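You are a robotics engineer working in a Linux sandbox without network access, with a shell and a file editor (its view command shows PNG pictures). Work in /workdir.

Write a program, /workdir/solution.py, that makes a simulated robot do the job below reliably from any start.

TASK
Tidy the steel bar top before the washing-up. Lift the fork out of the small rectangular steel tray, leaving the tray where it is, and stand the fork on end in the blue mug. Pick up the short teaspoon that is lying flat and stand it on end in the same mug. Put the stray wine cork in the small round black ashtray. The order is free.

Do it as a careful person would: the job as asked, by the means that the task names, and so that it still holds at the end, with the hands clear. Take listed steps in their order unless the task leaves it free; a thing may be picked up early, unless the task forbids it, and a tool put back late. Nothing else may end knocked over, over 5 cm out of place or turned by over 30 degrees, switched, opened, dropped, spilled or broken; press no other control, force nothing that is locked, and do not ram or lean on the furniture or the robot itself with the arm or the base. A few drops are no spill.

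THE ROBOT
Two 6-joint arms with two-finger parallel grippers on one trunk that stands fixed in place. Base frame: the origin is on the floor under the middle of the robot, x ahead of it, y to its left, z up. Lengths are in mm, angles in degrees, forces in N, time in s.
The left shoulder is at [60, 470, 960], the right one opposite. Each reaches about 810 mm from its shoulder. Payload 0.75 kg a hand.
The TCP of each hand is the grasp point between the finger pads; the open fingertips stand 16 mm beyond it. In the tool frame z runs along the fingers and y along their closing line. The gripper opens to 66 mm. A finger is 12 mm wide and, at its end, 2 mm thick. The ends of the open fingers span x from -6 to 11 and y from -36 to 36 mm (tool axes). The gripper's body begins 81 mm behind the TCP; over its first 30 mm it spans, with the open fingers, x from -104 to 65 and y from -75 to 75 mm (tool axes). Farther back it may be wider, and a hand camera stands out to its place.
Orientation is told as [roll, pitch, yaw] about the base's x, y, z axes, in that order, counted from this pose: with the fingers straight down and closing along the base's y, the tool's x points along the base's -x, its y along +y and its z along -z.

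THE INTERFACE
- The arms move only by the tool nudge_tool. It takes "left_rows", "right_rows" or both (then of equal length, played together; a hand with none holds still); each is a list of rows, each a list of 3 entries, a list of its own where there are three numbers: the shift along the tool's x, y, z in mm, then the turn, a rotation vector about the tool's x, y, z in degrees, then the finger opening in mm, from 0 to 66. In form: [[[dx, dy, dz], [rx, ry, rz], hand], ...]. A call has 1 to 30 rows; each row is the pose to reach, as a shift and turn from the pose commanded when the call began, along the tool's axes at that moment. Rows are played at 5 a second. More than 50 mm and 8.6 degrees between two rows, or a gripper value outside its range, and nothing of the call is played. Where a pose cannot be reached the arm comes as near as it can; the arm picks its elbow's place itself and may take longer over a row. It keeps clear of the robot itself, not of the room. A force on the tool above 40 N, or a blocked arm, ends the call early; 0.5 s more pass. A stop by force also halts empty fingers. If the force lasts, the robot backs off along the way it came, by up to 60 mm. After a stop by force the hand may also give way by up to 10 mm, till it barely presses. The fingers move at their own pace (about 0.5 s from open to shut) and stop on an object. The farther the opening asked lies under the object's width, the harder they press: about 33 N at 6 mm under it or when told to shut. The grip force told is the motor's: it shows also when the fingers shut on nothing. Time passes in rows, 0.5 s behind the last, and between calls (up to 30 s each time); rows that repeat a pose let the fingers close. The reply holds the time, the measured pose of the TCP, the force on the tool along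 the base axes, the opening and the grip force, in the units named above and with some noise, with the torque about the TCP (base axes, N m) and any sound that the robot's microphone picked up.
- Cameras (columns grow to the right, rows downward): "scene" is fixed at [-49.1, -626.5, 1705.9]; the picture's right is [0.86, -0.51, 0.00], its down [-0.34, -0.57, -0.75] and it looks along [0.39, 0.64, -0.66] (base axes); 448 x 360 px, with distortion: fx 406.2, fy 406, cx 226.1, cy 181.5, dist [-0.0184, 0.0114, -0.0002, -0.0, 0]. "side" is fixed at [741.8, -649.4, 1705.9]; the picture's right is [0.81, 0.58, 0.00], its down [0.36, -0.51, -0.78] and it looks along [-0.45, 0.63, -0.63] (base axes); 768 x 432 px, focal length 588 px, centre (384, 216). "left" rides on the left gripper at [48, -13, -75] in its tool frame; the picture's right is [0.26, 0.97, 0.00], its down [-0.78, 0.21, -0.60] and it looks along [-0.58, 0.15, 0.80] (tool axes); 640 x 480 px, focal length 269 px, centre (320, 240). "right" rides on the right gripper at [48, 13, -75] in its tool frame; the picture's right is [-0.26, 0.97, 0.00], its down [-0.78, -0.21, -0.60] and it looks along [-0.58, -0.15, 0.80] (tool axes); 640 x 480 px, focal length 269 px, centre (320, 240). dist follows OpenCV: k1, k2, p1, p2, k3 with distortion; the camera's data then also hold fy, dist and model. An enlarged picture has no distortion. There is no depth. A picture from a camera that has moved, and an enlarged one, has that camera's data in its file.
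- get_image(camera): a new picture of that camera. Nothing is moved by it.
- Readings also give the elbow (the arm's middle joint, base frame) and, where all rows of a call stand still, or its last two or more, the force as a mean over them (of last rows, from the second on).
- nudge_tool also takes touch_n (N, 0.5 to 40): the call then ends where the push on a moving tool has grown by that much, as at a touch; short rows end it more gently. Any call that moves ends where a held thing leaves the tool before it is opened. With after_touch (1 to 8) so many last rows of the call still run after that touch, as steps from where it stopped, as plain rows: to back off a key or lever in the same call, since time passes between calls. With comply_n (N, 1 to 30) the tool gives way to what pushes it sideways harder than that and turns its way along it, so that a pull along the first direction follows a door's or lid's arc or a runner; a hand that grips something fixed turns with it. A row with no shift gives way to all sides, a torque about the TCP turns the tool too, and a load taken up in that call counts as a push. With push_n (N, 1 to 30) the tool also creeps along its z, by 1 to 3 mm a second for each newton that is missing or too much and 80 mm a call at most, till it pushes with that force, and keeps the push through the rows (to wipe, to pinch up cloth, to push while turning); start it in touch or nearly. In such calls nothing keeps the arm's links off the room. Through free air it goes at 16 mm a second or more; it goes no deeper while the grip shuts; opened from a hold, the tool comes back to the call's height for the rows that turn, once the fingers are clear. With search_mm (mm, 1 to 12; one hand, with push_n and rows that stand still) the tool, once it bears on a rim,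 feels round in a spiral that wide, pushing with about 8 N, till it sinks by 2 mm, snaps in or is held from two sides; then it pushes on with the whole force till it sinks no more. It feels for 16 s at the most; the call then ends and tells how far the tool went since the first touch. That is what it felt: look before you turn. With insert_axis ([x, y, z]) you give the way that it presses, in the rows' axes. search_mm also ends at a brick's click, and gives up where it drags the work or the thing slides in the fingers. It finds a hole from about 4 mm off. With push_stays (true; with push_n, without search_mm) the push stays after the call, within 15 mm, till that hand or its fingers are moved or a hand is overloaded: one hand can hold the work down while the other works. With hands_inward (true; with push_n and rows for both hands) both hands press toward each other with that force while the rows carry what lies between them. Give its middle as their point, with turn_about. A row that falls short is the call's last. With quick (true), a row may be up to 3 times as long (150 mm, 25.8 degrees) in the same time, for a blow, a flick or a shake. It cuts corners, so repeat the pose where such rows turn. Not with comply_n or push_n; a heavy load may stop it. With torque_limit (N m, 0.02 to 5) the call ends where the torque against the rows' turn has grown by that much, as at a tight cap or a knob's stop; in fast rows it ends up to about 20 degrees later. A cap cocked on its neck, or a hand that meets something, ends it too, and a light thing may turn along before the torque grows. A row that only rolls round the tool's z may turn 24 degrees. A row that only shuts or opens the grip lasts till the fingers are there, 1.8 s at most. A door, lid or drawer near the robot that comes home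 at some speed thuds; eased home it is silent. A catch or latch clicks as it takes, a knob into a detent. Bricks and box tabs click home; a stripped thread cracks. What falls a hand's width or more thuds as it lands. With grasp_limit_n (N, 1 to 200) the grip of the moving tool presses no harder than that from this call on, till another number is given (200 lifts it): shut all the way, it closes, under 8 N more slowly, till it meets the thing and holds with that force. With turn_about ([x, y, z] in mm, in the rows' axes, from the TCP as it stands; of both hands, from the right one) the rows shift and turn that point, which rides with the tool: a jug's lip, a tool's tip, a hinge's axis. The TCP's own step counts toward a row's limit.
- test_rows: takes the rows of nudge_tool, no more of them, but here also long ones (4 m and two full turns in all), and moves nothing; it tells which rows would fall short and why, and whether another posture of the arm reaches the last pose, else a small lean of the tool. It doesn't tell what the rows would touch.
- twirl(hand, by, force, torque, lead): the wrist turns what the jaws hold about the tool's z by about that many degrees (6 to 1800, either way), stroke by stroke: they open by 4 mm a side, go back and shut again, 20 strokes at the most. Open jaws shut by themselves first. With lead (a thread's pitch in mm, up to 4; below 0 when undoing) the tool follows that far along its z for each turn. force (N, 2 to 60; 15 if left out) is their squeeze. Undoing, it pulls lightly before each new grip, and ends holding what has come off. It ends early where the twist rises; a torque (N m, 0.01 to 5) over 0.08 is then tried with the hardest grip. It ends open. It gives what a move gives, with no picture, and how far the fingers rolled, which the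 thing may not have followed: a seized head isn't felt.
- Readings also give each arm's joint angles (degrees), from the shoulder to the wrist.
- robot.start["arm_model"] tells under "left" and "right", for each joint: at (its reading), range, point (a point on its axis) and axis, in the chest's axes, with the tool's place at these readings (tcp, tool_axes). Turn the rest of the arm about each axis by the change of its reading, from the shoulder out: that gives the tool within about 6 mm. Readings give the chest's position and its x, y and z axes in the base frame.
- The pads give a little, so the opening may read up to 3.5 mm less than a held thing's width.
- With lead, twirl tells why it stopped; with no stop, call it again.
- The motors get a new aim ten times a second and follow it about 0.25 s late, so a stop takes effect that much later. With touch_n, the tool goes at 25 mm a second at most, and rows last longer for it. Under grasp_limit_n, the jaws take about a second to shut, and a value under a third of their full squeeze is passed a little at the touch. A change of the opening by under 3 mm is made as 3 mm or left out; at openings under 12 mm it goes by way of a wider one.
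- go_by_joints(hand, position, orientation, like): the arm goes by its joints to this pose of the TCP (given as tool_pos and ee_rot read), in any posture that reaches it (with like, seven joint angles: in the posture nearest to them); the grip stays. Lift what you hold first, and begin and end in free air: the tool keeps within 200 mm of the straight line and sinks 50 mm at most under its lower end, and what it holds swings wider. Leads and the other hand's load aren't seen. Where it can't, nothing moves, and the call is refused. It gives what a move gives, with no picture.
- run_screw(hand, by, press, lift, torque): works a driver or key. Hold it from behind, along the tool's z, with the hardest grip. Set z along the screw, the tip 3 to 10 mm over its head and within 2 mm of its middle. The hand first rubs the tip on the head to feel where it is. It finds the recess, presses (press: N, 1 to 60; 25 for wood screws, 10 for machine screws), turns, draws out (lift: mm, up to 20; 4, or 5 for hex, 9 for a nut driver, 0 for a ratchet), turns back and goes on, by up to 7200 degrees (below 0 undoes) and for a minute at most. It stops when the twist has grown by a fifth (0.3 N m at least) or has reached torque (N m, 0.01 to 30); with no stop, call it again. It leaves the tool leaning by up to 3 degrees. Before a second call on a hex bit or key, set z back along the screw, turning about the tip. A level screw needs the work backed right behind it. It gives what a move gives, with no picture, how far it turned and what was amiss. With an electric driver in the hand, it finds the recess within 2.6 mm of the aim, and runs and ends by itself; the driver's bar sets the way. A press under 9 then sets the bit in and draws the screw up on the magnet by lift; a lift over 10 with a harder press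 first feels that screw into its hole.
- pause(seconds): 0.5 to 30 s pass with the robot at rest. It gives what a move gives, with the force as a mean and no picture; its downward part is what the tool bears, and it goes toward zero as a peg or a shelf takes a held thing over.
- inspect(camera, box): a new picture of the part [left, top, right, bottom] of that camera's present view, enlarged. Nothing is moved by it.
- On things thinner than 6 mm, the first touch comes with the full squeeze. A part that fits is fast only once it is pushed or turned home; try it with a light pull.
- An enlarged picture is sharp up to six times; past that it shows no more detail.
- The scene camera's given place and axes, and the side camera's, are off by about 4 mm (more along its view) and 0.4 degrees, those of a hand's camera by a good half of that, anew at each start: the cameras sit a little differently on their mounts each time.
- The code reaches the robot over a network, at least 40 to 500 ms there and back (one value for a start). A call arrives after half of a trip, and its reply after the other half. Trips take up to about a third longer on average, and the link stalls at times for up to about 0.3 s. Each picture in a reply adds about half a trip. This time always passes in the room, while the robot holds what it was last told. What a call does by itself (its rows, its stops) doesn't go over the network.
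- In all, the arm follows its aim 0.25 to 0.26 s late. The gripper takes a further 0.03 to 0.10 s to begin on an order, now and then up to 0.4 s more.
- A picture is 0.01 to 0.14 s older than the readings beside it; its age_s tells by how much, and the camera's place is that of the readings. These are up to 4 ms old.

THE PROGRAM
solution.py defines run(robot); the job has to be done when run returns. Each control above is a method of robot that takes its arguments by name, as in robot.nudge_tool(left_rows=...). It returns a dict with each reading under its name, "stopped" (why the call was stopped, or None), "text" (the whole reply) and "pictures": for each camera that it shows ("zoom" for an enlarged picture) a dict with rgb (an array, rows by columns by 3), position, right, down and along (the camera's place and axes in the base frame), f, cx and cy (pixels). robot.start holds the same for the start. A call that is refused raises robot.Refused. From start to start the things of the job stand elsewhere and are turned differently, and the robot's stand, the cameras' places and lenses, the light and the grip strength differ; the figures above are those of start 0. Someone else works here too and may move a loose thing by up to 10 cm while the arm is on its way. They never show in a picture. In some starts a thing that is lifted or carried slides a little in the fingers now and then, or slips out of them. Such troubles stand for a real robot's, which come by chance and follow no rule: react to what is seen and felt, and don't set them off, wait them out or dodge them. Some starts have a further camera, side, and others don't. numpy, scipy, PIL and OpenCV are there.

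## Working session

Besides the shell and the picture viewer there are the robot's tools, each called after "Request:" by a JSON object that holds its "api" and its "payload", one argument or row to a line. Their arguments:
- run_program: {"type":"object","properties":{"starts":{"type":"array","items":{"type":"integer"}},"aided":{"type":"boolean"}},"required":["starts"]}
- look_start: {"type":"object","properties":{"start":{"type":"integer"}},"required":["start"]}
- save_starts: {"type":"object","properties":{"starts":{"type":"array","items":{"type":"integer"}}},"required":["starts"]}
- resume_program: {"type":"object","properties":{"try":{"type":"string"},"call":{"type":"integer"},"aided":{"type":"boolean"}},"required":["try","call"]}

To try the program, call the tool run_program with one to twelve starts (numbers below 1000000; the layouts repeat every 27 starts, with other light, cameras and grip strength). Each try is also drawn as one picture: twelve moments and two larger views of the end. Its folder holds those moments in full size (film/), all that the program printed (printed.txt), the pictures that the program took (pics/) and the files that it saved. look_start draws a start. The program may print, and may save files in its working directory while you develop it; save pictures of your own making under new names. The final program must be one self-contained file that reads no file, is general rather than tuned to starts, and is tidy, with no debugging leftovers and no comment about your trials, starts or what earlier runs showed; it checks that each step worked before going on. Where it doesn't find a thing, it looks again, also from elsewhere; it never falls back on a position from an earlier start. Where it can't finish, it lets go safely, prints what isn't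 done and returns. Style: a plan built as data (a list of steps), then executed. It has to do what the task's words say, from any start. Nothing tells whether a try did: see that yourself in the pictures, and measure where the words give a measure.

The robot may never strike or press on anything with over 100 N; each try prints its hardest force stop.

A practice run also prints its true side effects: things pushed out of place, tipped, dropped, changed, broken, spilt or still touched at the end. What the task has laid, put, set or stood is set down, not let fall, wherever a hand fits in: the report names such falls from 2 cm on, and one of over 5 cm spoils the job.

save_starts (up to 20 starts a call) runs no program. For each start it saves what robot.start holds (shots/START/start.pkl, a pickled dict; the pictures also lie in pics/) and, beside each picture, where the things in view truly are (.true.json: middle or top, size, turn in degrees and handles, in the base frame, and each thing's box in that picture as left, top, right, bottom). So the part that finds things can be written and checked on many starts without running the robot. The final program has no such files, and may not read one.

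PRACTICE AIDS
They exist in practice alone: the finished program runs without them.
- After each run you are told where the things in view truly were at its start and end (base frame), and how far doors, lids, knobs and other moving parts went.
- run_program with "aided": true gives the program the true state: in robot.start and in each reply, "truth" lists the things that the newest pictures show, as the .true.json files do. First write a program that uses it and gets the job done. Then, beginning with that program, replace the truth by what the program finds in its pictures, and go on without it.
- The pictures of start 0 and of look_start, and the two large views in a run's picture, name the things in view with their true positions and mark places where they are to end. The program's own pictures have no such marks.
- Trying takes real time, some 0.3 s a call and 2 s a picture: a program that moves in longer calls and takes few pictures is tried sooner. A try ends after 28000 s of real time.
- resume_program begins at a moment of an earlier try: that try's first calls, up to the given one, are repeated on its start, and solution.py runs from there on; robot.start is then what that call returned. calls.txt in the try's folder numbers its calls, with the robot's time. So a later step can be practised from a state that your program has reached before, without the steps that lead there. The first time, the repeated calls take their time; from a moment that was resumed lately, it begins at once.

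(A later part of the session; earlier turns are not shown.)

Request:
{"api": "run_program", "payload": {
  "starts": [29,30,31,32,33,34,35,36,37,38,39,40],
  "aided": true
}}

```text
start 29: the program ran to its end; ended at 263 s after 168 calls; force stops 0; side effects: none; picture: runs/013_start29/film.png
truly, at the start (base frame, mm): fork middle [420.0, -230.0, 935.0], turned 178.0 degrees; mug middle [537.0, -60.0, 968.0], turned 0.0 degrees; teaspoon middle [396.0, -75.0, 927.0], turned 5.0 degrees; wine cork middle [326.0, -11.0, 931.0], turned -156.0 degrees; ashtray middle [435.0, 129.0, 934.0], turned 60.0 degrees; white beer tap middle [470.0, 535.0, 1275.0], turned to -0.0 degrees (shut 0.0, open 50.0); dark beer tap middle [470.0, 335.0, 1275.0], turned to 0.0 degrees (shut 0.0, open 50.0); amber beer tap middle [470.0, 690.0, 1275.0], turned to 0.0 degrees (shut 0.0, open 50.0); cherry beer tap middle [470.0, 225.0, 1275.0], turned to -0.0 degrees (shut 0.0, open 50.0); sleeve of plastic cups middle [525.0, 250.0, 1020.0], turned 0.0 degrees; sink spout middle [602.0, -602.0, 1035.0], turned to -26.0 degrees (shut -42.0, open 42.0); sausage tray middle [420.0, -230.0, 932.0], turned 145.0 degrees; spray bottle middle [635.0, 285.0, 1039.0], turned -70.0 degrees; blonde beer tap middle [470.0, 840.0, 1275.0], turned to -0.0 degrees (shut 0.0, open 50.0); hot tap middle [679.0, -581.0, 967.0], turned to 0.0 degrees (shut 0.0, open 180.0)
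truly, at the end (base frame, mm): fork middle [535.0, -44.0, 1012.0], turned -122.0 degrees; mug middle [537.0, -60.0, 968.0], turned 0.0 degrees; teaspoon middle [533.0, -40.0, 991.0], turned -126.0 degrees; wine cork middle [434.0, 131.0, 939.0], turned -138.0 degrees; ashtray middle [435.0, 129.0, 934.0], turned 60.0 degrees; white beer tap middle [470.0, 535.0, 1275.0], turned to -0.0 degrees (shut 0.0, open 50.0); dark beer tap middle [470.0, 335.0, 1275.0], turned to 0.0 degrees (shut 0.0, open 50.0); amber beer tap middle [470.0, 690.0, 1275.0], turned to 0.0 degrees (shut 0.0, open 50.0); cherry beer tap middle [470.0, 225.0, 1275.0], turned to -0.0 degrees (shut 0.0, open 50.0); sleeve of plastic cups middle [525.0, 250.0, 1020.0], turned 0.0 degrees; sink spout middle [602.0, -602.0, 1035.0], turned to -26.0 degrees (shut -42.0, open 42.0); sausage tray middle [420.0, -230.0, 932.0], turned 145.0 degrees; blonde beer tap middle [470.0, 840.0, 1275.0], turned to -0.0 degrees (shut 0.0, open 50.0); spray bottle middle [635.0, 285.0, 1039.0], turned -70.0 degrees
truly, parts that move: white beer tap turns from 0 (shut) to 50 (open) degrees: -0 at the start, -0 to -0 on the way, -0 at the end; dark beer tap turns from 0 (shut) to 50 (open) degrees: 0 at the start, 0 to 0 on the way, 0 at the end; amber beer tap turns from 0 (shut) to 50 (open) degrees: 0 at the start, 0 to 0 on the way, 0 at the end; cherry beer tap turns from 0 (shut) to 50 (open) degrees: -0 at the start, -0 to -0 on the way, -0 at the end; sink spout turns from -42 (shut) to 42 (open) degrees: -26 at the start, -26 to -26 on the way, -26 at the end; blonde beer tap turns from 0 (shut) to 50 (open) degrees: -0 at the start, -0 to -0 on the way, -0 at the end; hot tap turns from 0 (shut) to 180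 (open) degrees: 0 at the start, 0 to 0 on the way, 0 at the end; spray bottle trigger turns from 0 (shut) to 20 (open) degrees: -0 at the start, -0 to -0 on the way, -0 at the end
Setback: [33 approach cork] the cork is not seen under the hand
cork inside 0.25
teaspoon inside 0.17
fork inside 0.2
cpu 46 calls 168

start 30: the program ran to its end; ended at 420 s after 228 calls; force stops 0; side effects: none; picture: runs/013_start30/film.png
truly, at the start (base frame, mm): fork middle [470.0, -180.0, 935.0], turned 178.0 degrees; mug middle [570.0, -1.0, 968.0], turned -9.0 degrees; teaspoon middle [383.0, -16.0, 928.0], turned -165.0 degrees; wine cork middle [345.0, 116.0, 931.0], turned 94.0 degrees; ashtray middle [399.0, 328.0, 934.0], turned 53.0 degrees; cherry beer tap middle [520.0, 275.0, 1275.0], turned to -0.0 degrees (shut 0.0, open 50.0); dark beer tap middle [520.0, 385.0, 1275.0], turned to 0.0 degrees (shut 0.0, open 50.0); sleeve of plastic cups middle [575.0, 300.0, 1020.0], turned 0.0 degrees; sink spout middle [652.0, -552.0, 1035.0], turned to -26.0 degrees (shut -42.0, open 42.0); sausage tray middle [470.0, -180.0, 932.0], turned 145.0 degrees; table bin middle [665.0, 155.0, 1005.0], turned 0.0 degrees; spray bottle trigger middle [675.0, 363.0, 1113.0], turned to -0.0 degrees (shut 0.0, open 20.0)
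truly, at the end (base frame, mm): fork middle [575.0, 16.0, 1008.0], turned -152.0 degrees; mug middle [570.0, -1.0, 968.0], turned -9.0 degrees; teaspoon middle [576.0, -12.0, 993.0], turned 132.0 degrees; wine cork middle [399.0, 336.0, 939.0], turned 122.0 degrees; ashtray middle [399.0, 328.0, 934.0], turned 53.0 degrees; dark beer tap middle [520.0, 385.0, 1275.0], turned to 0.0 degrees (shut 0.0, open 50.0); white beer tap middle [520.0, 585.0, 1275.0], turned to -0.0 degrees (shut 0.0, open 50.0); cherry beer tap middle [520.0, 275.0, 1275.0], turned to -0.0 degrees (shut 0.0, open 50.0); amber beer tap middle [520.0, 740.0, 1275.0], turned to 0.0 degrees (shut 0.0, open 50.0); sleeve of plastic cups middle [575.0, 300.0, 1020.0], turned 0.0 degrees; sink spout middle [652.0, -552.0, 1035.0], turned to -26.0 degrees (shut -42.0, open 42.0); spray bottle trigger middle [675.0, 363.0, 1113.0], turned to -0.0 degrees (shut 0.0, open 20.0); sausage tray middle [470.0, -175.0, 932.0], turned 146.0 degrees
truly, parts that move: cherry beer tap turns from 0 (shut) to 50 (open) degrees: -0 at the start, -0 to -0 on the way, -0 at the end; dark beer tap turns from 0 (shut) to 50 (open) degrees: 0 at the start, 0 to 0 on the way, 0 at the end; sink spout turns from -42 (shut) to 42 (open) degrees: -26 at the start, -26 to -26 on the way, -26 at the end; spray bottle trigger turns from 0 (shut) to 20 (open) degrees: -0 at the start, -0 to -0 on the way, -0 at the end; white beer tap turns from 0 (shut) to 50 (open) degrees: -0 at the start, -0 to -0 on the way, -0 at the end; amber beer tap turns from 0 (shut) to 50 (open) degrees: 0 at the start, 0 to 0 on the way, 0 at the end; hot tap turns from 0 (shut) to 180 (open) degrees: 0 at the start, 0 to 0 on the way, 0 at the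 end
cork inside 0.29
Setback: [73 approach teaspoon] the teaspoon is not seen under the hand
Setback: [90 take teaspoon] the right arm stopped: stopped in row 7 (right hand): the held thing left the tool; the commanded pose is now the measured one
teaspoon inside 0.21
fork inside 0.31
cpu 78 calls 228

start 31: the program ran to its end; ended at 264 s after 158 calls; force stops 0; side effects: none; picture: runs/013_start31/film.png
truly, at the start (base frame, mm): fork middle [420.0, -230.0, 935.0], turned 178.0 degrees; mug middle [537.0, -60.0, 968.0], turned 0.0 degrees; teaspoon middle [381.0, -33.0, 927.0], turned -36.0 degrees; wine cork middle [483.0, 122.0, 931.0], turned 155.0 degrees; ashtray middle [318.0, 191.0, 934.0], turned -102.0 degrees; cherry beer tap middle [470.0, 225.0, 1275.0], turned to -0.0 degrees (shut 0.0, open 50.0); dark beer tap middle [470.0, 335.0, 1275.0], turned to 0.0 degrees (shut 0.0, open 50.0); sleeve of plastic cups middle [525.0, 250.0, 1020.0], turned 0.0 degrees; sink spout middle [602.0, -602.0, 1035.0], turned to -26.0 degrees (shut -42.0, open 42.0); sausage tray middle [420.0, -230.0, 932.0], turned 145.0 degrees; spray bottle trigger middle [625.0, 313.0, 1113.0], turned to -0.0 degrees (shut 0.0, open 20.0); table bin middle [615.0, 105.0, 1005.0], turned 0.0 degrees; hot tap middle [679.0, -581.0, 967.0], turned to 0.0 degrees (shut 0.0, open 180.0); spray bottle middle [635.0, 285.0, 1039.0], turned -70.0 degrees
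truly, at the end (base frame, mm): fork middle [546.0, -63.0, 1008.0], turned 167.0 degrees; mug middle [537.0, -60.0, 968.0], turned 0.0 degrees; teaspoon middle [545.0, -70.0, 993.0], turned 151.0 degrees; wine cork middle [317.0, 190.0, 939.0], turned -134.0 degrees; ashtray middle [318.0, 191.0, 934.0], turned -102.0 degrees; dark beer tap middle [470.0, 335.0, 1275.0], turned to 0.0 degrees (shut 0.0, open 50.0); cherry beer tap middle [470.0, 225.0, 1275.0], turned to -0.0 degrees (shut 0.0, open 50.0); sleeve of plastic cups middle [525.0, 250.0, 1020.0], turned 0.0 degrees; sink spout middle [602.0, -602.0, 1035.0], turned to -26.0 degrees (shut -42.0, open 42.0); sausage tray middle [420.0, -230.0, 932.0], turned 145.0 degrees; spray bottle middle [635.0, 285.0, 1039.0], turned -70.0 degrees
truly, parts that move: cherry beer tap turns from 0 (shut) to 50 (open) degrees: -0 at the start, -0 to -0 on the way, -0 at the end; dark beer tap turns from 0 (shut) to 50 (open) degrees: 0 at the start, 0 to 0 on the way, 0 at the end; sink spout turns from -42 (shut) to 42 (open) degrees: -26 at the start, -26 to -26 on the way, -26 at the end; spray bottle trigger turns from 0 (shut) to 20 (open) degrees: -0 at the start, -0 to -0 on the way, -0 at the end; hot tap turns from 0 (shut) to 180 (open) degrees: 0 at the start, 0 to 0 on the way, 0 at the end
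cork inside 0.32
teaspoon inside 0.19
fork inside 0.34
cpu 55 calls 158

start 32: the program ran to its end; ended at 614 s after 302 calls; force stops 0; side effects: none; picture: runs/013_start32/film.png
truly, at the start (base frame, mm): fork middle [420.0, -230.0, 935.0], turned 178.0 degrees; mug middle [650.0, -60.0, 968.0], turned 79.0 degrees; teaspoon middle [355.0, -19.0, 927.0], turned -41.0 degrees; wine cork middle [462.0, 45.0, 931.0], turned 122.0 degrees; ashtray middle [312.0, 200.0, 934.0], turned -120.0 degrees; white beer tap middle [470.0, 535.0, 1275.0], turned to -0.0 degrees (shut 0.0, open 50.0); dark beer tap middle [470.0, 335.0, 1275.0], turned to 0.0 degrees (shut 0.0, open 50.0); amber beer tap middle [470.0, 690.0, 1275.0], turned to 0.0 degrees (shut 0.0, open 50.0); cherry beer tap middle [470.0, 225.0, 1275.0], turned to -0.0 degrees (shut 0.0, open 50.0); sleeve of plastic cups middle [525.0, 250.0, 1020.0], turned 0.0 degrees; sink spout middle [602.0, -602.0, 1035.0], turned to -26.0 degrees (shut -42.0, open 42.0); sausage tray middle [420.0, -230.0, 932.0], turned 145.0 degrees; spray bottle middle [635.0, 285.0, 1039.0], turned -70.0 degrees; hot tap middle [679.0, -581.0, 967.0], turned to 0.0 degrees (shut 0.0, open 180.0)
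truly, at the end (base frame, mm): fork middle [668.0, -61.0, 1007.0], turned -142.0 degrees; mug middle [651.0, -60.0, 968.0], turned 79.0 degrees; teaspoon middle [672.0, -64.0, 994.0], turned 179.0 degrees; wine cork middle [309.0, 199.0, 939.0], turned 150.0 degrees; ashtray middle [312.0, 200.0, 934.0], turned -120.0 degrees; white beer tap middle [470.0, 535.0, 1275.0], turned to -0.0 degrees (shut 0.0, open 50.0); dark beer tap middle [470.0, 335.0, 1275.0], turned to 0.0 degrees (shut 0.0, open 50.0); amber beer tap middle [470.0, 690.0, 1275.0], turned to 0.0 degrees (shut 0.0, open 50.0); cherry beer tap middle [470.0, 225.0, 1275.0], turned to -0.0 degrees (shut 0.0, open 50.0); sleeve of plastic cups middle [525.0, 250.0, 1020.0], turned 0.0 degrees; sink spout middle [602.0, -602.0, 1035.0], turned to -26.0 degrees (shut -42.0, open 42.0); sausage tray middle [420.0, -230.0, 932.0], turned 145.0 degrees; spray bottle middle [635.0, 285.0, 1039.0], turned -70.0 degrees
truly, parts that move: white beer tap turns from 0 (shut) to 50 (open) degrees: -0 at the start, -0 to -0 on the way, -0 at the end; dark beer tap turns from 0 (shut) to 50 (open) degrees: 0 at the start, 0 to 0 on the way, 0 at the end; amber beer tap turns from 0 (shut) to 50 (open) degrees: 0 at the start, 0 to 0 on the way, 0 at the end; cherry beer tap turns from 0 (shut) to 50 (open) degrees: -0 at the start, -0 to -0 on the way, -0 at the end; sink spout turns from -42 (shut) to 42 (open) degrees: -26 at the start, -26 to -26 on the way, -26 at the end; hot tap turns from 0 (shut) to 180 (open) degrees: 0 at the start, 0 to 0 on the way, 0 at the end; spray bottle trigger turns from 0 (shut) to 20 (open) degrees: -0 at the start, -0 to -0 on the way, -0 at the end
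Setback: [34 approach cork] the cork is not seen under the hand
cork inside 0.29
Setback: [94 take teaspoon] the fingers do not hold the teaspoon
Setback: [117 take teaspoon] the fingers do not hold the teaspoon
Setback: [140 take teaspoon] the fingers do not hold the teaspoon
Setback: [165 take teaspoon] the fingers do not hold the teaspoon
Setback: [186 take teaspoon] the fingers do not hold the teaspoon
Setback: [209 take teaspoon] the fingers do not hold the teaspoon
teaspoon inside 0.15
fork inside 0.13
fork inside 0.2
cpu 77 calls 302

start 33: the program ran to its end; ended at 377 s after 194 calls; force stops 0; side effects: none; picture: runs/013_start33/film.png
truly, at the start (base frame, mm): fork middle [470.0, -280.0, 935.0], turned 178.0 degrees; mug middle [667.0, -172.0, 968.0], turned -105.0 degrees; teaspoon middle [447.0, -75.0, 927.0], turned -90.0 degrees; wine cork middle [367.0, -12.0, 931.0], turned 90.0 degrees; ashtray middle [393.0, 151.0, 934.0], turned 152.0 degrees; white beer tap middle [520.0, 485.0, 1275.0], turned to -0.0 degrees (shut 0.0, open 50.0); dark beer tap middle [520.0, 285.0, 1275.0], turned to 0.0 degrees (shut 0.0, open 50.0); sausage tray middle [470.0, -280.0, 932.0], turned 145.0 degrees; cherry beer tap middle [520.0, 175.0, 1275.0], turned to -0.0 degrees (shut 0.0, open 50.0); sleeve of plastic cups middle [575.0, 200.0, 1020.0], turned 0.0 degrees; spray bottle trigger middle [675.0, 263.0, 1113.0], turned to -0.0 degrees (shut 0.0, open 20.0)
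truly, at the end (base frame, mm): fork middle [692.0, -152.0, 1011.0], turned -178.0 degrees; mug middle [668.0, -172.0, 968.0], turned -105.0 degrees; teaspoon middle [696.0, -152.0, 992.0], turned -174.0 degrees; wine cork middle [391.0, 155.0, 939.0], turned 45.0 degrees; ashtray middle [391.0, 153.0, 934.0], turned 152.0 degrees; white beer tap middle [520.0, 485.0, 1275.0], turned to -0.0 degrees (shut 0.0, open 50.0); dark beer tap middle [520.0, 285.0, 1275.0], turned to 0.0 degrees (shut 0.0, open 50.0); sausage tray middle [470.0, -275.0, 932.0], turned 146.0 degrees; cherry beer tap middle [520.0, 175.0, 1275.0], turned to -0.0 degrees (shut 0.0, open 50.0); sleeve of plastic cups middle [575.0, 200.0, 1020.0], turned 0.0 degrees; sink spout middle [652.0, -652.0, 1035.0], turned to -26.0 degrees (shut -42.0, open 42.0); spray bottle trigger middle [675.0, 263.0, 1113.0], turned to -0.0 degrees (shut 0.0, open 20.0)
truly, parts that move: white beer tap turns from 0 (shut) to 50 (open) degrees: -0 at the start, -0 to -0 on the way, -0 at the end; dark beer tap turns from 0 (shut) to 50 (open) degrees: 0 at the start, 0 to 0 on the way, 0 at the end; cherry beer tap turns from 0 (shut) to 50 (open) degrees: -0 at the start, -0 to -0 on the way, -0 at the end; spray bottle trigger turns from 0 (shut) to 20 (open) degrees: -0 at the start, -0 to -0 on the way, -0 at the end; sink spout turns from -42 (shut) to 42 (open) degrees: -26 at the start, -26 to -26 on the way, -26 at the end; amber beer tap turns from 0 (shut) to 50 (open) degrees: 0 at the start, 0 to 0 on the way, 0 at the end
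cork inside 0.3
Setback: [77 approach teaspoon] the teaspoon is not seen under the hand
teaspoon inside 0.17
fork inside 0.17
cpu 51 calls 194

start 34: the program ran to its end; ended at 304 s after 180 calls; force stops 0; side effects: none; picture: runs/013_start34/film.png
truly, at the start (base frame, mm): fork middle [470.0, -130.0, 935.0], turned 178.0 degrees; mug middle [587.0, 40.0, 968.0], turned 0.0 degrees; teaspoon middle [444.0, 33.0, 927.0], turned -1.0 degrees; wine cork middle [517.0, 172.0, 931.0], turned -61.0 degrees; ashtray middle [367.0, 380.0, 934.0], turned 166.0 degrees; cherry beer tap middle [520.0, 325.0, 1275.0], turned to -0.0 degrees (shut 0.0, open 50.0); sink spout middle [652.0, -502.0, 1035.0], turned to -26.0 degrees (shut -42.0, open 42.0); dark beer tap middle [520.0, 435.0, 1275.0], turned to 0.0 degrees (shut 0.0, open 50.0); sleeve of plastic cups middle [575.0, 350.0, 1020.0], turned 0.0 degrees; sausage tray middle [470.0, -130.0, 932.0], turned 145.0 degrees
truly, at the end (base frame, mm): fork middle [610.0, 67.0, 1031.0], turned -148.0 degrees; mug middle [587.0, 40.0, 968.0], turned 0.0 degrees; teaspoon middle [553.0, 17.0, 992.0], turned 119.0 degrees; wine cork middle [366.0, 385.0, 939.0], turned 63.0 degrees; ashtray middle [367.0, 380.0, 934.0], turned 166.0 degrees; dark beer tap middle [520.0, 435.0, 1275.0], turned to 0.0 degrees (shut 0.0, open 50.0); cherry beer tap middle [520.0, 325.0, 1275.0], turned to -0.0 degrees (shut 0.0, open 50.0); white beer tap middle [520.0, 635.0, 1275.0], turned to -0.0 degrees (shut 0.0, open 50.0); sleeve of plastic cups middle [575.0, 350.0, 1020.0], turned 0.0 degrees; sink spout middle [652.0, -502.0, 1035.0], turned to -26.0 degrees (shut -42.0, open 42.0); spray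 bottle trigger middle [675.0, 413.0, 1113.0], turned to -0.0 degrees (shut 0.0, open 20.0); amber beer tap middle [520.0, 790.0, 1275.0], turned to 0.0 degrees (shut 0.0, open 50.0); spray bottle middle [685.0, 385.0, 1039.0], turned -70.0 degrees
truly, parts that move: cherry beer tap turns from 0 (shut) to 50 (open) degrees: -0 at the start, -0 to -0 on the way, -0 at the end; sink spout turns from -42 (shut) to 42 (open) degrees: -26 at the start, -26 to -26 on the way, -26 at the end; dark beer tap turns from 0 (shut) to 50 (open) degrees: 0 at the start, 0 to 0 on the way, 0 at the end; white beer tap turns from 0 (shut) to 50 (open) degrees: -0 at the start, -0 to -0 on the way, -0 at the end; spray bottle trigger turns from 0 (shut) to 20 (open) degrees: -0 at the start, -0 to -0 on the way, -0 at the end; amber beer tap turns from 0 (shut) to 50 (open) degrees: 0 at the start, 0 to 0 on the way, 0 at the end; hot tap turns from 0 (shut) to 180 (open) degrees: 0 at the start, 0 to 0 on the way, 0 at the end
Setback: [33 approach cork] the cork is not seen under the hand
cork inside 0.28
Setback: [80 approach teaspoon] no hand gets a grip on the teaspoon
teaspoon inside 0.23
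fork inside 0.16
cpu 65 calls 180

start 35: the program ran to its end; ended at 251 s after 154 calls; force stops 0; side effects: none; picture: runs/013_start35/film.png
truly, at the start (base frame, mm): fork middle [420.0, -130.0, 935.0], turned 178.0 degrees; mug middle [642.0, 37.0, 968.0], turned -53.0 degrees; teaspoon middle [346.0, 55.0, 927.0], turned 177.0 degrees; wine cork middle [393.0, 114.0, 931.0], turned 150.0 degrees; ashtray middle [443.0, 206.0, 934.0], turned 71.0 degrees; cherry beer tap middle [470.0, 325.0, 1275.0], turned to -0.0 degrees (shut 0.0, open 50.0); dark beer tap middle [470.0, 435.0, 1275.0], turned to 0.0 degrees (shut 0.0, open 50.0); sink spout middle [602.0, -502.0, 1035.0], turned to -26.0 degrees (shut -42.0, open 42.0); sleeve of plastic cups middle [525.0, 350.0, 1020.0], turned 0.0 degrees; table bin middle [615.0, 205.0, 1005.0], turned 0.0 degrees; spray bottle trigger middle [625.0, 413.0, 1113.0], turned to -0.0 degrees (shut 0.0, open 20.0); hot tap middle [679.0, -481.0, 967.0], turned to 0.0 degrees (shut 0.0, open 180.0); sausage tray middle [420.0, -130.0, 932.0], turned 145.0 degrees; spray bottle middle [635.0, 385.0, 1039.0], turned -70.0 degrees; cold tap middle [679.0, -607.0, 967.0], turned to -0.0 degrees (shut 0.0, open 180.0)
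truly, at the end (base frame, mm): fork middle [605.0, 31.0, 1012.0], turned 33.0 degrees; mug middle [642.0, 37.0, 968.0], turned -53.0 degrees; teaspoon middle [657.0, 58.0, 991.0], turned 132.0 degrees; wine cork middle [442.0, 206.0, 939.0], turned 164.0 degrees; ashtray middle [442.0, 206.0, 934.0], turned 71.0 degrees; dark beer tap middle [470.0, 435.0, 1275.0], turned to 0.0 degrees (shut 0.0, open 50.0); cherry beer tap middle [470.0, 325.0, 1275.0], turned to -0.0 degrees (shut 0.0, open 50.0); sleeve of plastic cups middle [525.0, 350.0, 1020.0], turned 0.0 degrees; sink spout middle [602.0, -502.0, 1035.0], turned to -26.0 degrees (shut -42.0, open 42.0); spray bottle trigger middle [625.0, 413.0, 1113.0], turned to -0.0 degrees (shut 0.0, open 20.0); spray bottle middle [635.0, 385.0, 1039.0], turned -70.0 degrees; hot tap middle [679.0, -481.0, 967.0], turned to 0.0 degrees (shut 0.0, open 180.0)
truly, parts that move: cherry beer tap turns from 0 (shut) to 50 (open) degrees: -0 at the start, -0 to -0 on the way, -0 at the end; dark beer tap turns from 0 (shut) to 50 (open) degrees: 0 at the start, 0 to 0 on the way, 0 at the end; sink spout turns from -42 (shut) to 42 (open) degrees: -26 at the start, -26 to -26 on the way, -26 at the end; spray bottle trigger turns from 0 (shut) to 20 (open) degrees: -0 at the start, -0 to -0 on the way, -0 at the end; hot tap turns from 0 (shut) to 180 (open) degrees: 0 at the start, 0 to 0 on the way, 0 at the end; cold tap turns from 0 (shut) to 180 (open) degrees: -0 at the start, -0 to -0 on the way, -0 at the end; white beer tap turns from 0 (shut) to 50 (open) degrees: -0 at the start, -0 to -0 on the way, -0 at the end; amber beer tap turns from 0 (shut) to 50 (open) degrees: 0 at the start, 0 to 0 on the way, 0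 at the end
cork inside 0.26
teaspoon inside 0.21
fork inside 0.13
fork inside 0.15
cpu 48 calls 154

start 36: the program ran to its end; ended at 343 s after 171 calls; force stops 0; side effects: none; picture: runs/013_start36/film.png
truly, at the start (base frame, mm): fork middle [470.0, -280.0, 935.0], turned 178.0 degrees; mug middle [704.0, -138.0, 968.0], turned -51.0 degrees; teaspoon middle [404.0, -117.0, 927.0], turned 8.0 degrees; wine cork middle [427.0, 17.0, 931.0], turned 163.0 degrees; ashtray middle [367.0, 194.0, 934.0], turned 96.0 degrees; white beer tap middle [520.0, 485.0, 1275.0], turned to -0.0 degrees (shut 0.0, open 50.0); amber beer tap middle [520.0, 640.0, 1275.0], turned to 0.0 degrees (shut 0.0, open 50.0); dark beer tap middle [520.0, 285.0, 1275.0], turned to 0.0 degrees (shut 0.0, open 50.0); sausage tray middle [470.0, -280.0, 932.0], turned 145.0 degrees; cherry beer tap middle [520.0, 175.0, 1275.0], turned to -0.0 degrees (shut 0.0, open 50.0); blonde beer tap middle [520.0, 790.0, 1275.0], turned to -0.0 degrees (shut 0.0, open 50.0); sleeve of plastic cups middle [575.0, 200.0, 1020.0], turned 0.0 degrees; sink spout middle [652.0, -652.0, 1035.0], turned to -26.0 degrees (shut -42.0, open 42.0)
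truly, at the end (base frame, mm): fork middle [715.0, -110.0, 1008.0], turned -142.0 degrees; mug middle [704.0, -138.0, 968.0], turned -51.0 degrees; teaspoon middle [711.0, -106.0, 993.0], turned -121.0 degrees; wine cork middle [367.0, 193.0, 939.0], turned 163.0 degrees; ashtray middle [365.0, 192.0, 934.0], turned 96.0 degrees; white beer tap middle [520.0, 485.0, 1275.0], turned to -0.0 degrees (shut 0.0, open 50.0); amber beer tap middle [520.0, 640.0, 1275.0], turned to 0.0 degrees (shut 0.0, open 50.0); dark beer tap middle [520.0, 285.0, 1275.0], turned to 0.0 degrees (shut 0.0, open 50.0); sausage tray middle [470.0, -279.0, 932.0], turned 145.0 degrees; cherry beer tap middle [520.0, 175.0, 1275.0], turned to -0.0 degrees (shut 0.0, open 50.0); blonde beer tap middle [520.0, 790.0, 1275.0], turned to -0.0 degrees (shut 0.0, open 50.0); sleeve of plastic cups middle [575.0, 200.0, 1020.0], turned 0.0 degrees; sink spout middle [652.0, -652.0, 1035.0], turned to -26.0 degrees (shut -42.0, open 42.0)
truly, parts that move: white beer tap turns from 0 (shut) to 50 (open) degrees: -0 at the start, -0 to -0 on the way, -0 at the end; amber beer tap turns from 0 (shut) to 50 (open) degrees: 0 at the start, 0 to 0 on the way, 0 at the end; dark beer tap turns from 0 (shut) to 50 (open) degrees: 0 at the start, 0 to 0 on the way, 0 at the end; cherry beer tap turns from 0 (shut) to 50 (open) degrees: -0 at the start, -0 to -0 on the way, -0 at the end; blonde beer tap turns from 0 (shut) to 50 (open) degrees: -0 at the start, -0 to -0 on the way, -0 at the end; sink spout turns from -42 (shut) to 42 (open) degrees: -26 at the start, -26 to -26 on the way, -26 at the end; hot tap turns from 0 (shut) to 180 (open) degrees: 0 at the start, 0 to 0 on the way, 0 at the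 end
Setback: [33 approach cork] the cork is not seen under the hand
cork inside 0.25
teaspoon inside 0.08
teaspoon inside 0.11
teaspoon inside 0.16
fork inside 0.16
cpu 50 calls 171

start 37: the program ran to its end; ended at 339 s after 190 calls; force stops 0; side effects: none; picture: runs/013_start37/film.png
truly, at the start (base frame, mm): fork middle [470.0, -180.0, 935.0], turned 178.0 degrees; mug middle [587.0, -10.0, 968.0], turned 0.0 degrees; teaspoon middle [425.0, -3.0, 927.0], turned 166.0 degrees; wine cork middle [364.0, 140.0, 931.0], turned -104.0 degrees; ashtray middle [486.0, 199.0, 934.0], turned 70.0 degrees; dark beer tap middle [520.0, 385.0, 1275.0], turned to 0.0 degrees (shut 0.0, open 50.0); white beer tap middle [520.0, 585.0, 1275.0], turned to -0.0 degrees (shut 0.0, open 50.0); cherry beer tap middle [520.0, 275.0, 1275.0], turned to -0.0 degrees (shut 0.0, open 50.0); sleeve of plastic cups middle [575.0, 300.0, 1020.0], turned 0.0 degrees; amber beer tap middle [520.0, 740.0, 1275.0], turned to 0.0 degrees (shut 0.0, open 50.0); sink spout middle [652.0, -552.0, 1035.0], turned to -26.0 degrees (shut -42.0, open 42.0); spray bottle trigger middle [675.0, 363.0, 1113.0], turned to -0.0 degrees (shut 0.0, open 20.0); sausage tray middle [470.0, -180.0, 932.0], turned 145.0 degrees; spray bottle middle [685.0, 335.0, 1039.0], turned -70.0 degrees
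truly, at the end (base frame, mm): fork middle [595.0, -1.0, 1007.0], turned -164.0 degrees; mug middle [587.0, -10.0, 968.0], turned 0.0 degrees; teaspoon middle [599.0, -7.0, 995.0], turned -178.0 degrees; wine cork middle [487.0, 197.0, 939.0], turned 14.0 degrees; ashtray middle [485.0, 200.0, 934.0], turned 70.0 degrees; dark beer tap middle [520.0, 385.0, 1275.0], turned to 0.0 degrees (shut 0.0, open 50.0); white beer tap middle [520.0, 585.0, 1275.0], turned to -0.0 degrees (shut 0.0, open 50.0); cherry beer tap middle [520.0, 275.0, 1275.0], turned to -0.0 degrees (shut 0.0, open 50.0); amber beer tap middle [520.0, 740.0, 1275.0], turned to 0.0 degrees (shut 0.0, open 50.0); sleeve of plastic cups middle [575.0, 300.0, 1020.0], turned 0.0 degrees; sink spout middle [652.0, -552.0, 1035.0], turned to -26.0 degrees (shut -42.0, open 42.0); sausage tray middle [470.0, -180.0, 932.0], turned 145.0 degrees
truly, parts that move: dark beer tap turns from 0 (shut) to 50 (open) degrees: 0 at the start, 0 to 0 on the way, 0 at the end; white beer tap turns from 0 (shut) to 50 (open) degrees: -0 at the start, -0 to -0 on the way, -0 at the end; cherry beer tap turns from 0 (shut) to 50 (open) degrees: -0 at the start, -0 to -0 on the way, -0 at the end; amber beer tap turns from 0 (shut) to 50 (open) degrees: 0 at the start, 0 to 0 on the way, 0 at the end; sink spout turns from -42 (shut) to 42 (open) degrees: -26 at the start, -26 to -26 on the way, -26 at the end; spray bottle trigger turns from 0 (shut) to 20 (open) degrees: -0 at the start, -0 to -0 on the way, -0 at the end; hot tap turns from 0 (shut) to 180 (open) degrees: 0 at the start, 0 to 0 on the way, 0 at the end
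Setback: [33 approach cork] the cork is not seen under the hand
cork inside 0.27
teaspoon inside 0.26
fork inside 0.29
cpu 64 calls 190

start 38: the program ran to its end; ended at 271 s after 153 calls; force stops 0; side effects: none; picture: runs/013_start38/film.png
truly, at the start (base frame, mm): fork middle [420.0, -230.0, 935.0], turned 178.0 degrees; mug middle [618.0, -62.0, 968.0], turned 113.0 degrees; teaspoon middle [370.0, -70.0, 927.0], turned -180.0 degrees; wine cork middle [424.0, 192.0, 931.0], turned -16.0 degrees; ashtray middle [386.0, 4.0, 934.0], turned -78.0 degrees; white beer tap middle [470.0, 535.0, 1275.0], turned to -0.0 degrees (shut 0.0, open 50.0); dark beer tap middle [470.0, 335.0, 1275.0], turned to 0.0 degrees (shut 0.0, open 50.0); cherry beer tap middle [470.0, 225.0, 1275.0], turned to -0.0 degrees (shut 0.0, open 50.0); sleeve of plastic cups middle [525.0, 250.0, 1020.0], turned 0.0 degrees; sink spout middle [602.0, -602.0, 1035.0], turned to -26.0 degrees (shut -42.0, open 42.0); sausage tray middle [420.0, -230.0, 932.0], turned 145.0 degrees; spray bottle trigger middle [625.0, 313.0, 1113.0], turned to -0.0 degrees (shut 0.0, open 20.0); spray bottle middle [635.0, 285.0, 1039.0], turned -70.0 degrees; hot tap middle [679.0, -581.0, 967.0], turned to 0.0 degrees (shut 0.0, open 180.0)
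truly, at the end (base frame, mm): fork middle [645.0, -74.0, 1010.0], turned -167.0 degrees; mug middle [618.0, -62.0, 968.0], turned 113.0 degrees; teaspoon middle [648.0, -72.0, 991.0], turned -172.0 degrees; wine cork middle [393.0, 7.0, 939.0], turned -36.0 degrees; ashtray middle [386.0, 7.0, 934.0], turned -78.0 degrees; white beer tap middle [470.0, 535.0, 1275.0], turned to -0.0 degrees (shut 0.0, open 50.0); dark beer tap middle [470.0, 335.0, 1275.0], turned to 0.0 degrees (shut 0.0, open 50.0); cherry beer tap middle [470.0, 225.0, 1275.0], turned to -0.0 degrees (shut 0.0, open 50.0); sleeve of plastic cups middle [525.0, 250.0, 1020.0], turned 0.0 degrees; sink spout middle [602.0, -602.0, 1035.0], turned to -26.0 degrees (shut -42.0, open 42.0); sausage tray middle [420.0, -225.0, 932.0], turned 146.0 degrees; spray bottle middle [635.0, 285.0, 1039.0], turned -70.0 degrees
truly, parts that move: white beer tap turns from 0 (shut) to 50 (open) degrees: -0 at the start, -0 to -0 on the way, -0 at the end; dark beer tap turns from 0 (shut) to 50 (open) degrees: 0 at the start, 0 to 0 on the way, 0 at the end; cherry beer tap turns from 0 (shut) to 50 (open) degrees: -0 at the start, -0 to -0 on the way, -0 at the end; sink spout turns from -42 (shut) to 42 (open) degrees: -26 at the start, -26 to -26 on the way, -26 at the end; spray bottle trigger turns from 0 (shut) to 20 (open) degrees: -0 at the start, -0 to -0 on the way, -0 at the end; hot tap turns from 0 (shut) to 180 (open) degrees: 0 at the start, 0 to 0 on the way, 0 at the end
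cork inside 0.32
teaspoon inside 0.14
fork inside 0.2
cpu 49 calls 153

start 39: the program ran to its end; ended at 254 s after 152 calls; force stops 0; side effects: none; picture: runs/013_start39/film.png
truly, at the start (base frame, mm): fork middle [420.0, -230.0, 935.0], turned 178.0 degrees; mug middle [610.0, -134.0, 968.0], turned -84.0 degrees; teaspoon middle [390.0, -25.0, 927.0], turned -163.0 degrees; wine cork middle [330.0, 75.0, 931.0], turned 83.0 degrees; ashtray middle [417.0, 235.0, 934.0], turned 73.0 degrees; white beer tap middle [470.0, 535.0, 1275.0], turned to -0.0 degrees (shut 0.0, open 50.0); dark beer tap middle [470.0, 335.0, 1275.0], turned to 0.0 degrees (shut 0.0, open 50.0); amber beer tap middle [470.0, 690.0, 1275.0], turned to 0.0 degrees (shut 0.0, open 50.0); cherry beer tap middle [470.0, 225.0, 1275.0], turned to -0.0 degrees (shut 0.0, open 50.0); sleeve of plastic cups middle [525.0, 250.0, 1020.0], turned 0.0 degrees; sink spout middle [602.0, -602.0, 1035.0], turned to -26.0 degrees (shut -42.0, open 42.0); sausage tray middle [420.0, -230.0, 932.0], turned 145.0 degrees; spray bottle trigger middle [625.0, 313.0, 1113.0], turned to -0.0 degrees (shut 0.0, open 20.0); spray bottle middle [635.0, 285.0, 1039.0], turned -70.0 degrees; blonde beer tap middle [470.0, 840.0, 1275.0], turned to -0.0 degrees (shut 0.0, open 50.0); hot tap middle [679.0, -581.0, 967.0], turned to 0.0 degrees (shut 0.0, open 180.0)
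truly, at the end (base frame, mm): fork middle [634.0, -113.0, 1007.0], turned -175.0 degrees; mug middle [610.0, -134.0, 968.0], turned -84.0 degrees; teaspoon middle [635.0, -119.0, 993.0], turned 155.0 degrees; wine cork middle [417.0, 237.0, 939.0], turned -133.0 degrees; ashtray middle [416.0, 235.0, 934.0], turned 71.0 degrees; white beer tap middle [470.0, 535.0, 1275.0], turned to -0.0 degrees (shut 0.0, open 50.0); dark beer tap middle [470.0, 335.0, 1275.0], turned to 0.0 degrees (shut 0.0, open 50.0); amber beer tap middle [470.0, 690.0, 1275.0], turned to 0.0 degrees (shut 0.0, open 50.0); cherry beer tap middle [470.0, 225.0, 1275.0], turned to -0.0 degrees (shut 0.0, open 50.0); sleeve of plastic cups middle [525.0, 250.0, 1020.0], turned 0.0 degrees; sink spout middle [602.0, -602.0, 1035.0], turned to -26.0 degrees (shut -42.0, open 42.0); sausage tray middle [420.0, -231.0, 932.0], turned 145.0 degrees; spray bottle trigger middle [625.0, 313.0, 1113.0], turned to -0.0 degrees (shut 0.0, open 20.0); blonde beer tap middle [470.0, 840.0, 1275.0], turned to -0.0 degrees (shut 0.0, open 50.0); spray bottle middle [635.0, 285.0, 1039.0], turned -70.0 degrees
truly, parts that move: white beer tap turns from 0 (shut) to 50 (open) degrees: -0 at the start, -0 to -0 on the way, -0 at the end; dark beer tap turns from 0 (shut) to 50 (open) degrees: 0 at the start, 0 to 0 on the way, 0 at the end; amber beer tap turns from 0 (shut) to 50 (open) degrees: 0 at the start, 0 to 0 on the way, 0 at the end; cherry beer tap turns from 0 (shut) to 50 (open) degrees: -0 at the start, -0 to -0 on the way, -0 at the end; sink spout turns from -42 (shut) to 42 (open) degrees: -26 at the start, -26 to -26 on the way, -26 at the end; spray bottle trigger turns from 0 (shut) to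 20 (open) degrees: -0 at the start, -0 to -0 on the way, -0 at the end; blonde beer tap turns from 0 (shut) to 50 (open) degrees: -0 at the start, -0 to -0 on the way, -0 at the end; hot tap turns from 0 (shut) to 180 (open) degrees: 0 at the start, 0 to 0 on the way, 0 at the end
cork inside 0.27
teaspoon inside 0.22
fork inside 0.22
cpu 47 calls 152

start 40: the program ran to its end; ended at 330 s after 203 calls; force stops 0; side effects: none; picture: runs/013_start40/film.png
truly, at the start (base frame, mm): fork middle [420.0, -230.0, 935.0], turned 178.0 degrees; mug middle [537.0, -60.0, 968.0], turned 0.0 degrees; teaspoon middle [353.0, -53.0, 927.0], turned -172.0 degrees; wine cork middle [429.0, 131.0, 931.0], turned -176.0 degrees; ashtray middle [320.0, 177.0, 934.0], turned -56.0 degrees; dark beer tap middle [470.0, 335.0, 1275.0], turned to 0.0 degrees (shut 0.0, open 50.0); cherry beer tap middle [470.0, 225.0, 1275.0], turned to -0.0 degrees (shut 0.0, open 50.0); sleeve of plastic cups middle [525.0, 250.0, 1020.0], turned 0.0 degrees; sink spout middle [602.0, -602.0, 1035.0], turned to -26.0 degrees (shut -42.0, open 42.0); sausage tray middle [420.0, -230.0, 932.0], turned 145.0 degrees; spray bottle middle [635.0, 285.0, 1039.0], turned -70.0 degrees; hot tap middle [679.0, -581.0, 967.0], turned to 0.0 degrees (shut 0.0, open 180.0)
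truly, at the end (base frame, mm): fork middle [546.0, -53.0, 1007.0], turned -170.0 degrees; mug middle [537.0, -60.0, 968.0], turned -1.0 degrees; teaspoon middle [547.0, -60.0, 993.0], turned 157.0 degrees; wine cork middle [321.0, 179.0, 939.0], turned 176.0 degrees; ashtray middle [320.0, 178.0, 934.0], turned -56.0 degrees; dark beer tap middle [470.0, 335.0, 1275.0], turned to 0.0 degrees (shut 0.0, open 50.0); cherry beer tap middle [470.0, 225.0, 1275.0], turned to -0.0 degrees (shut 0.0, open 50.0); sleeve of plastic cups middle [525.0, 250.0, 1020.0], turned 0.0 degrees; sink spout middle [602.0, -602.0, 1035.0], turned to -26.0 degrees (shut -42.0, open 42.0); sausage tray middle [420.0, -230.0, 932.0], turned 145.0 degrees; spray bottle middle [635.0, 285.0, 1039.0], turned -70.0 degrees
truly, parts that move: dark beer tap turns from 0 (shut) to 50 (open) degrees: 0 at the start, 0 to 0 on the way, 0 at the end; cherry beer tap turns from 0 (shut) to 50 (open) degrees: -0 at the start, -0 to -0 on the way, -0 at the end; sink spout turns from -42 (shut) to 42 (open) degrees: -26 at the start, -26 to -26 on the way, -26 at the end; hot tap turns from 0 (shut) to 180 (open) degrees: 0 at the start, 0 to 0 on the way, 0 at the end
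Setback: [34 approach cork] the cork is not seen under the hand
cork inside 0.31
teaspoon inside 0.27
Setback: [139 take fork] the fingers do not hold the fork
Setback: [160 take fork] the fingers do not hold the fork
fork inside 0.3
cpu 63 calls 203
```

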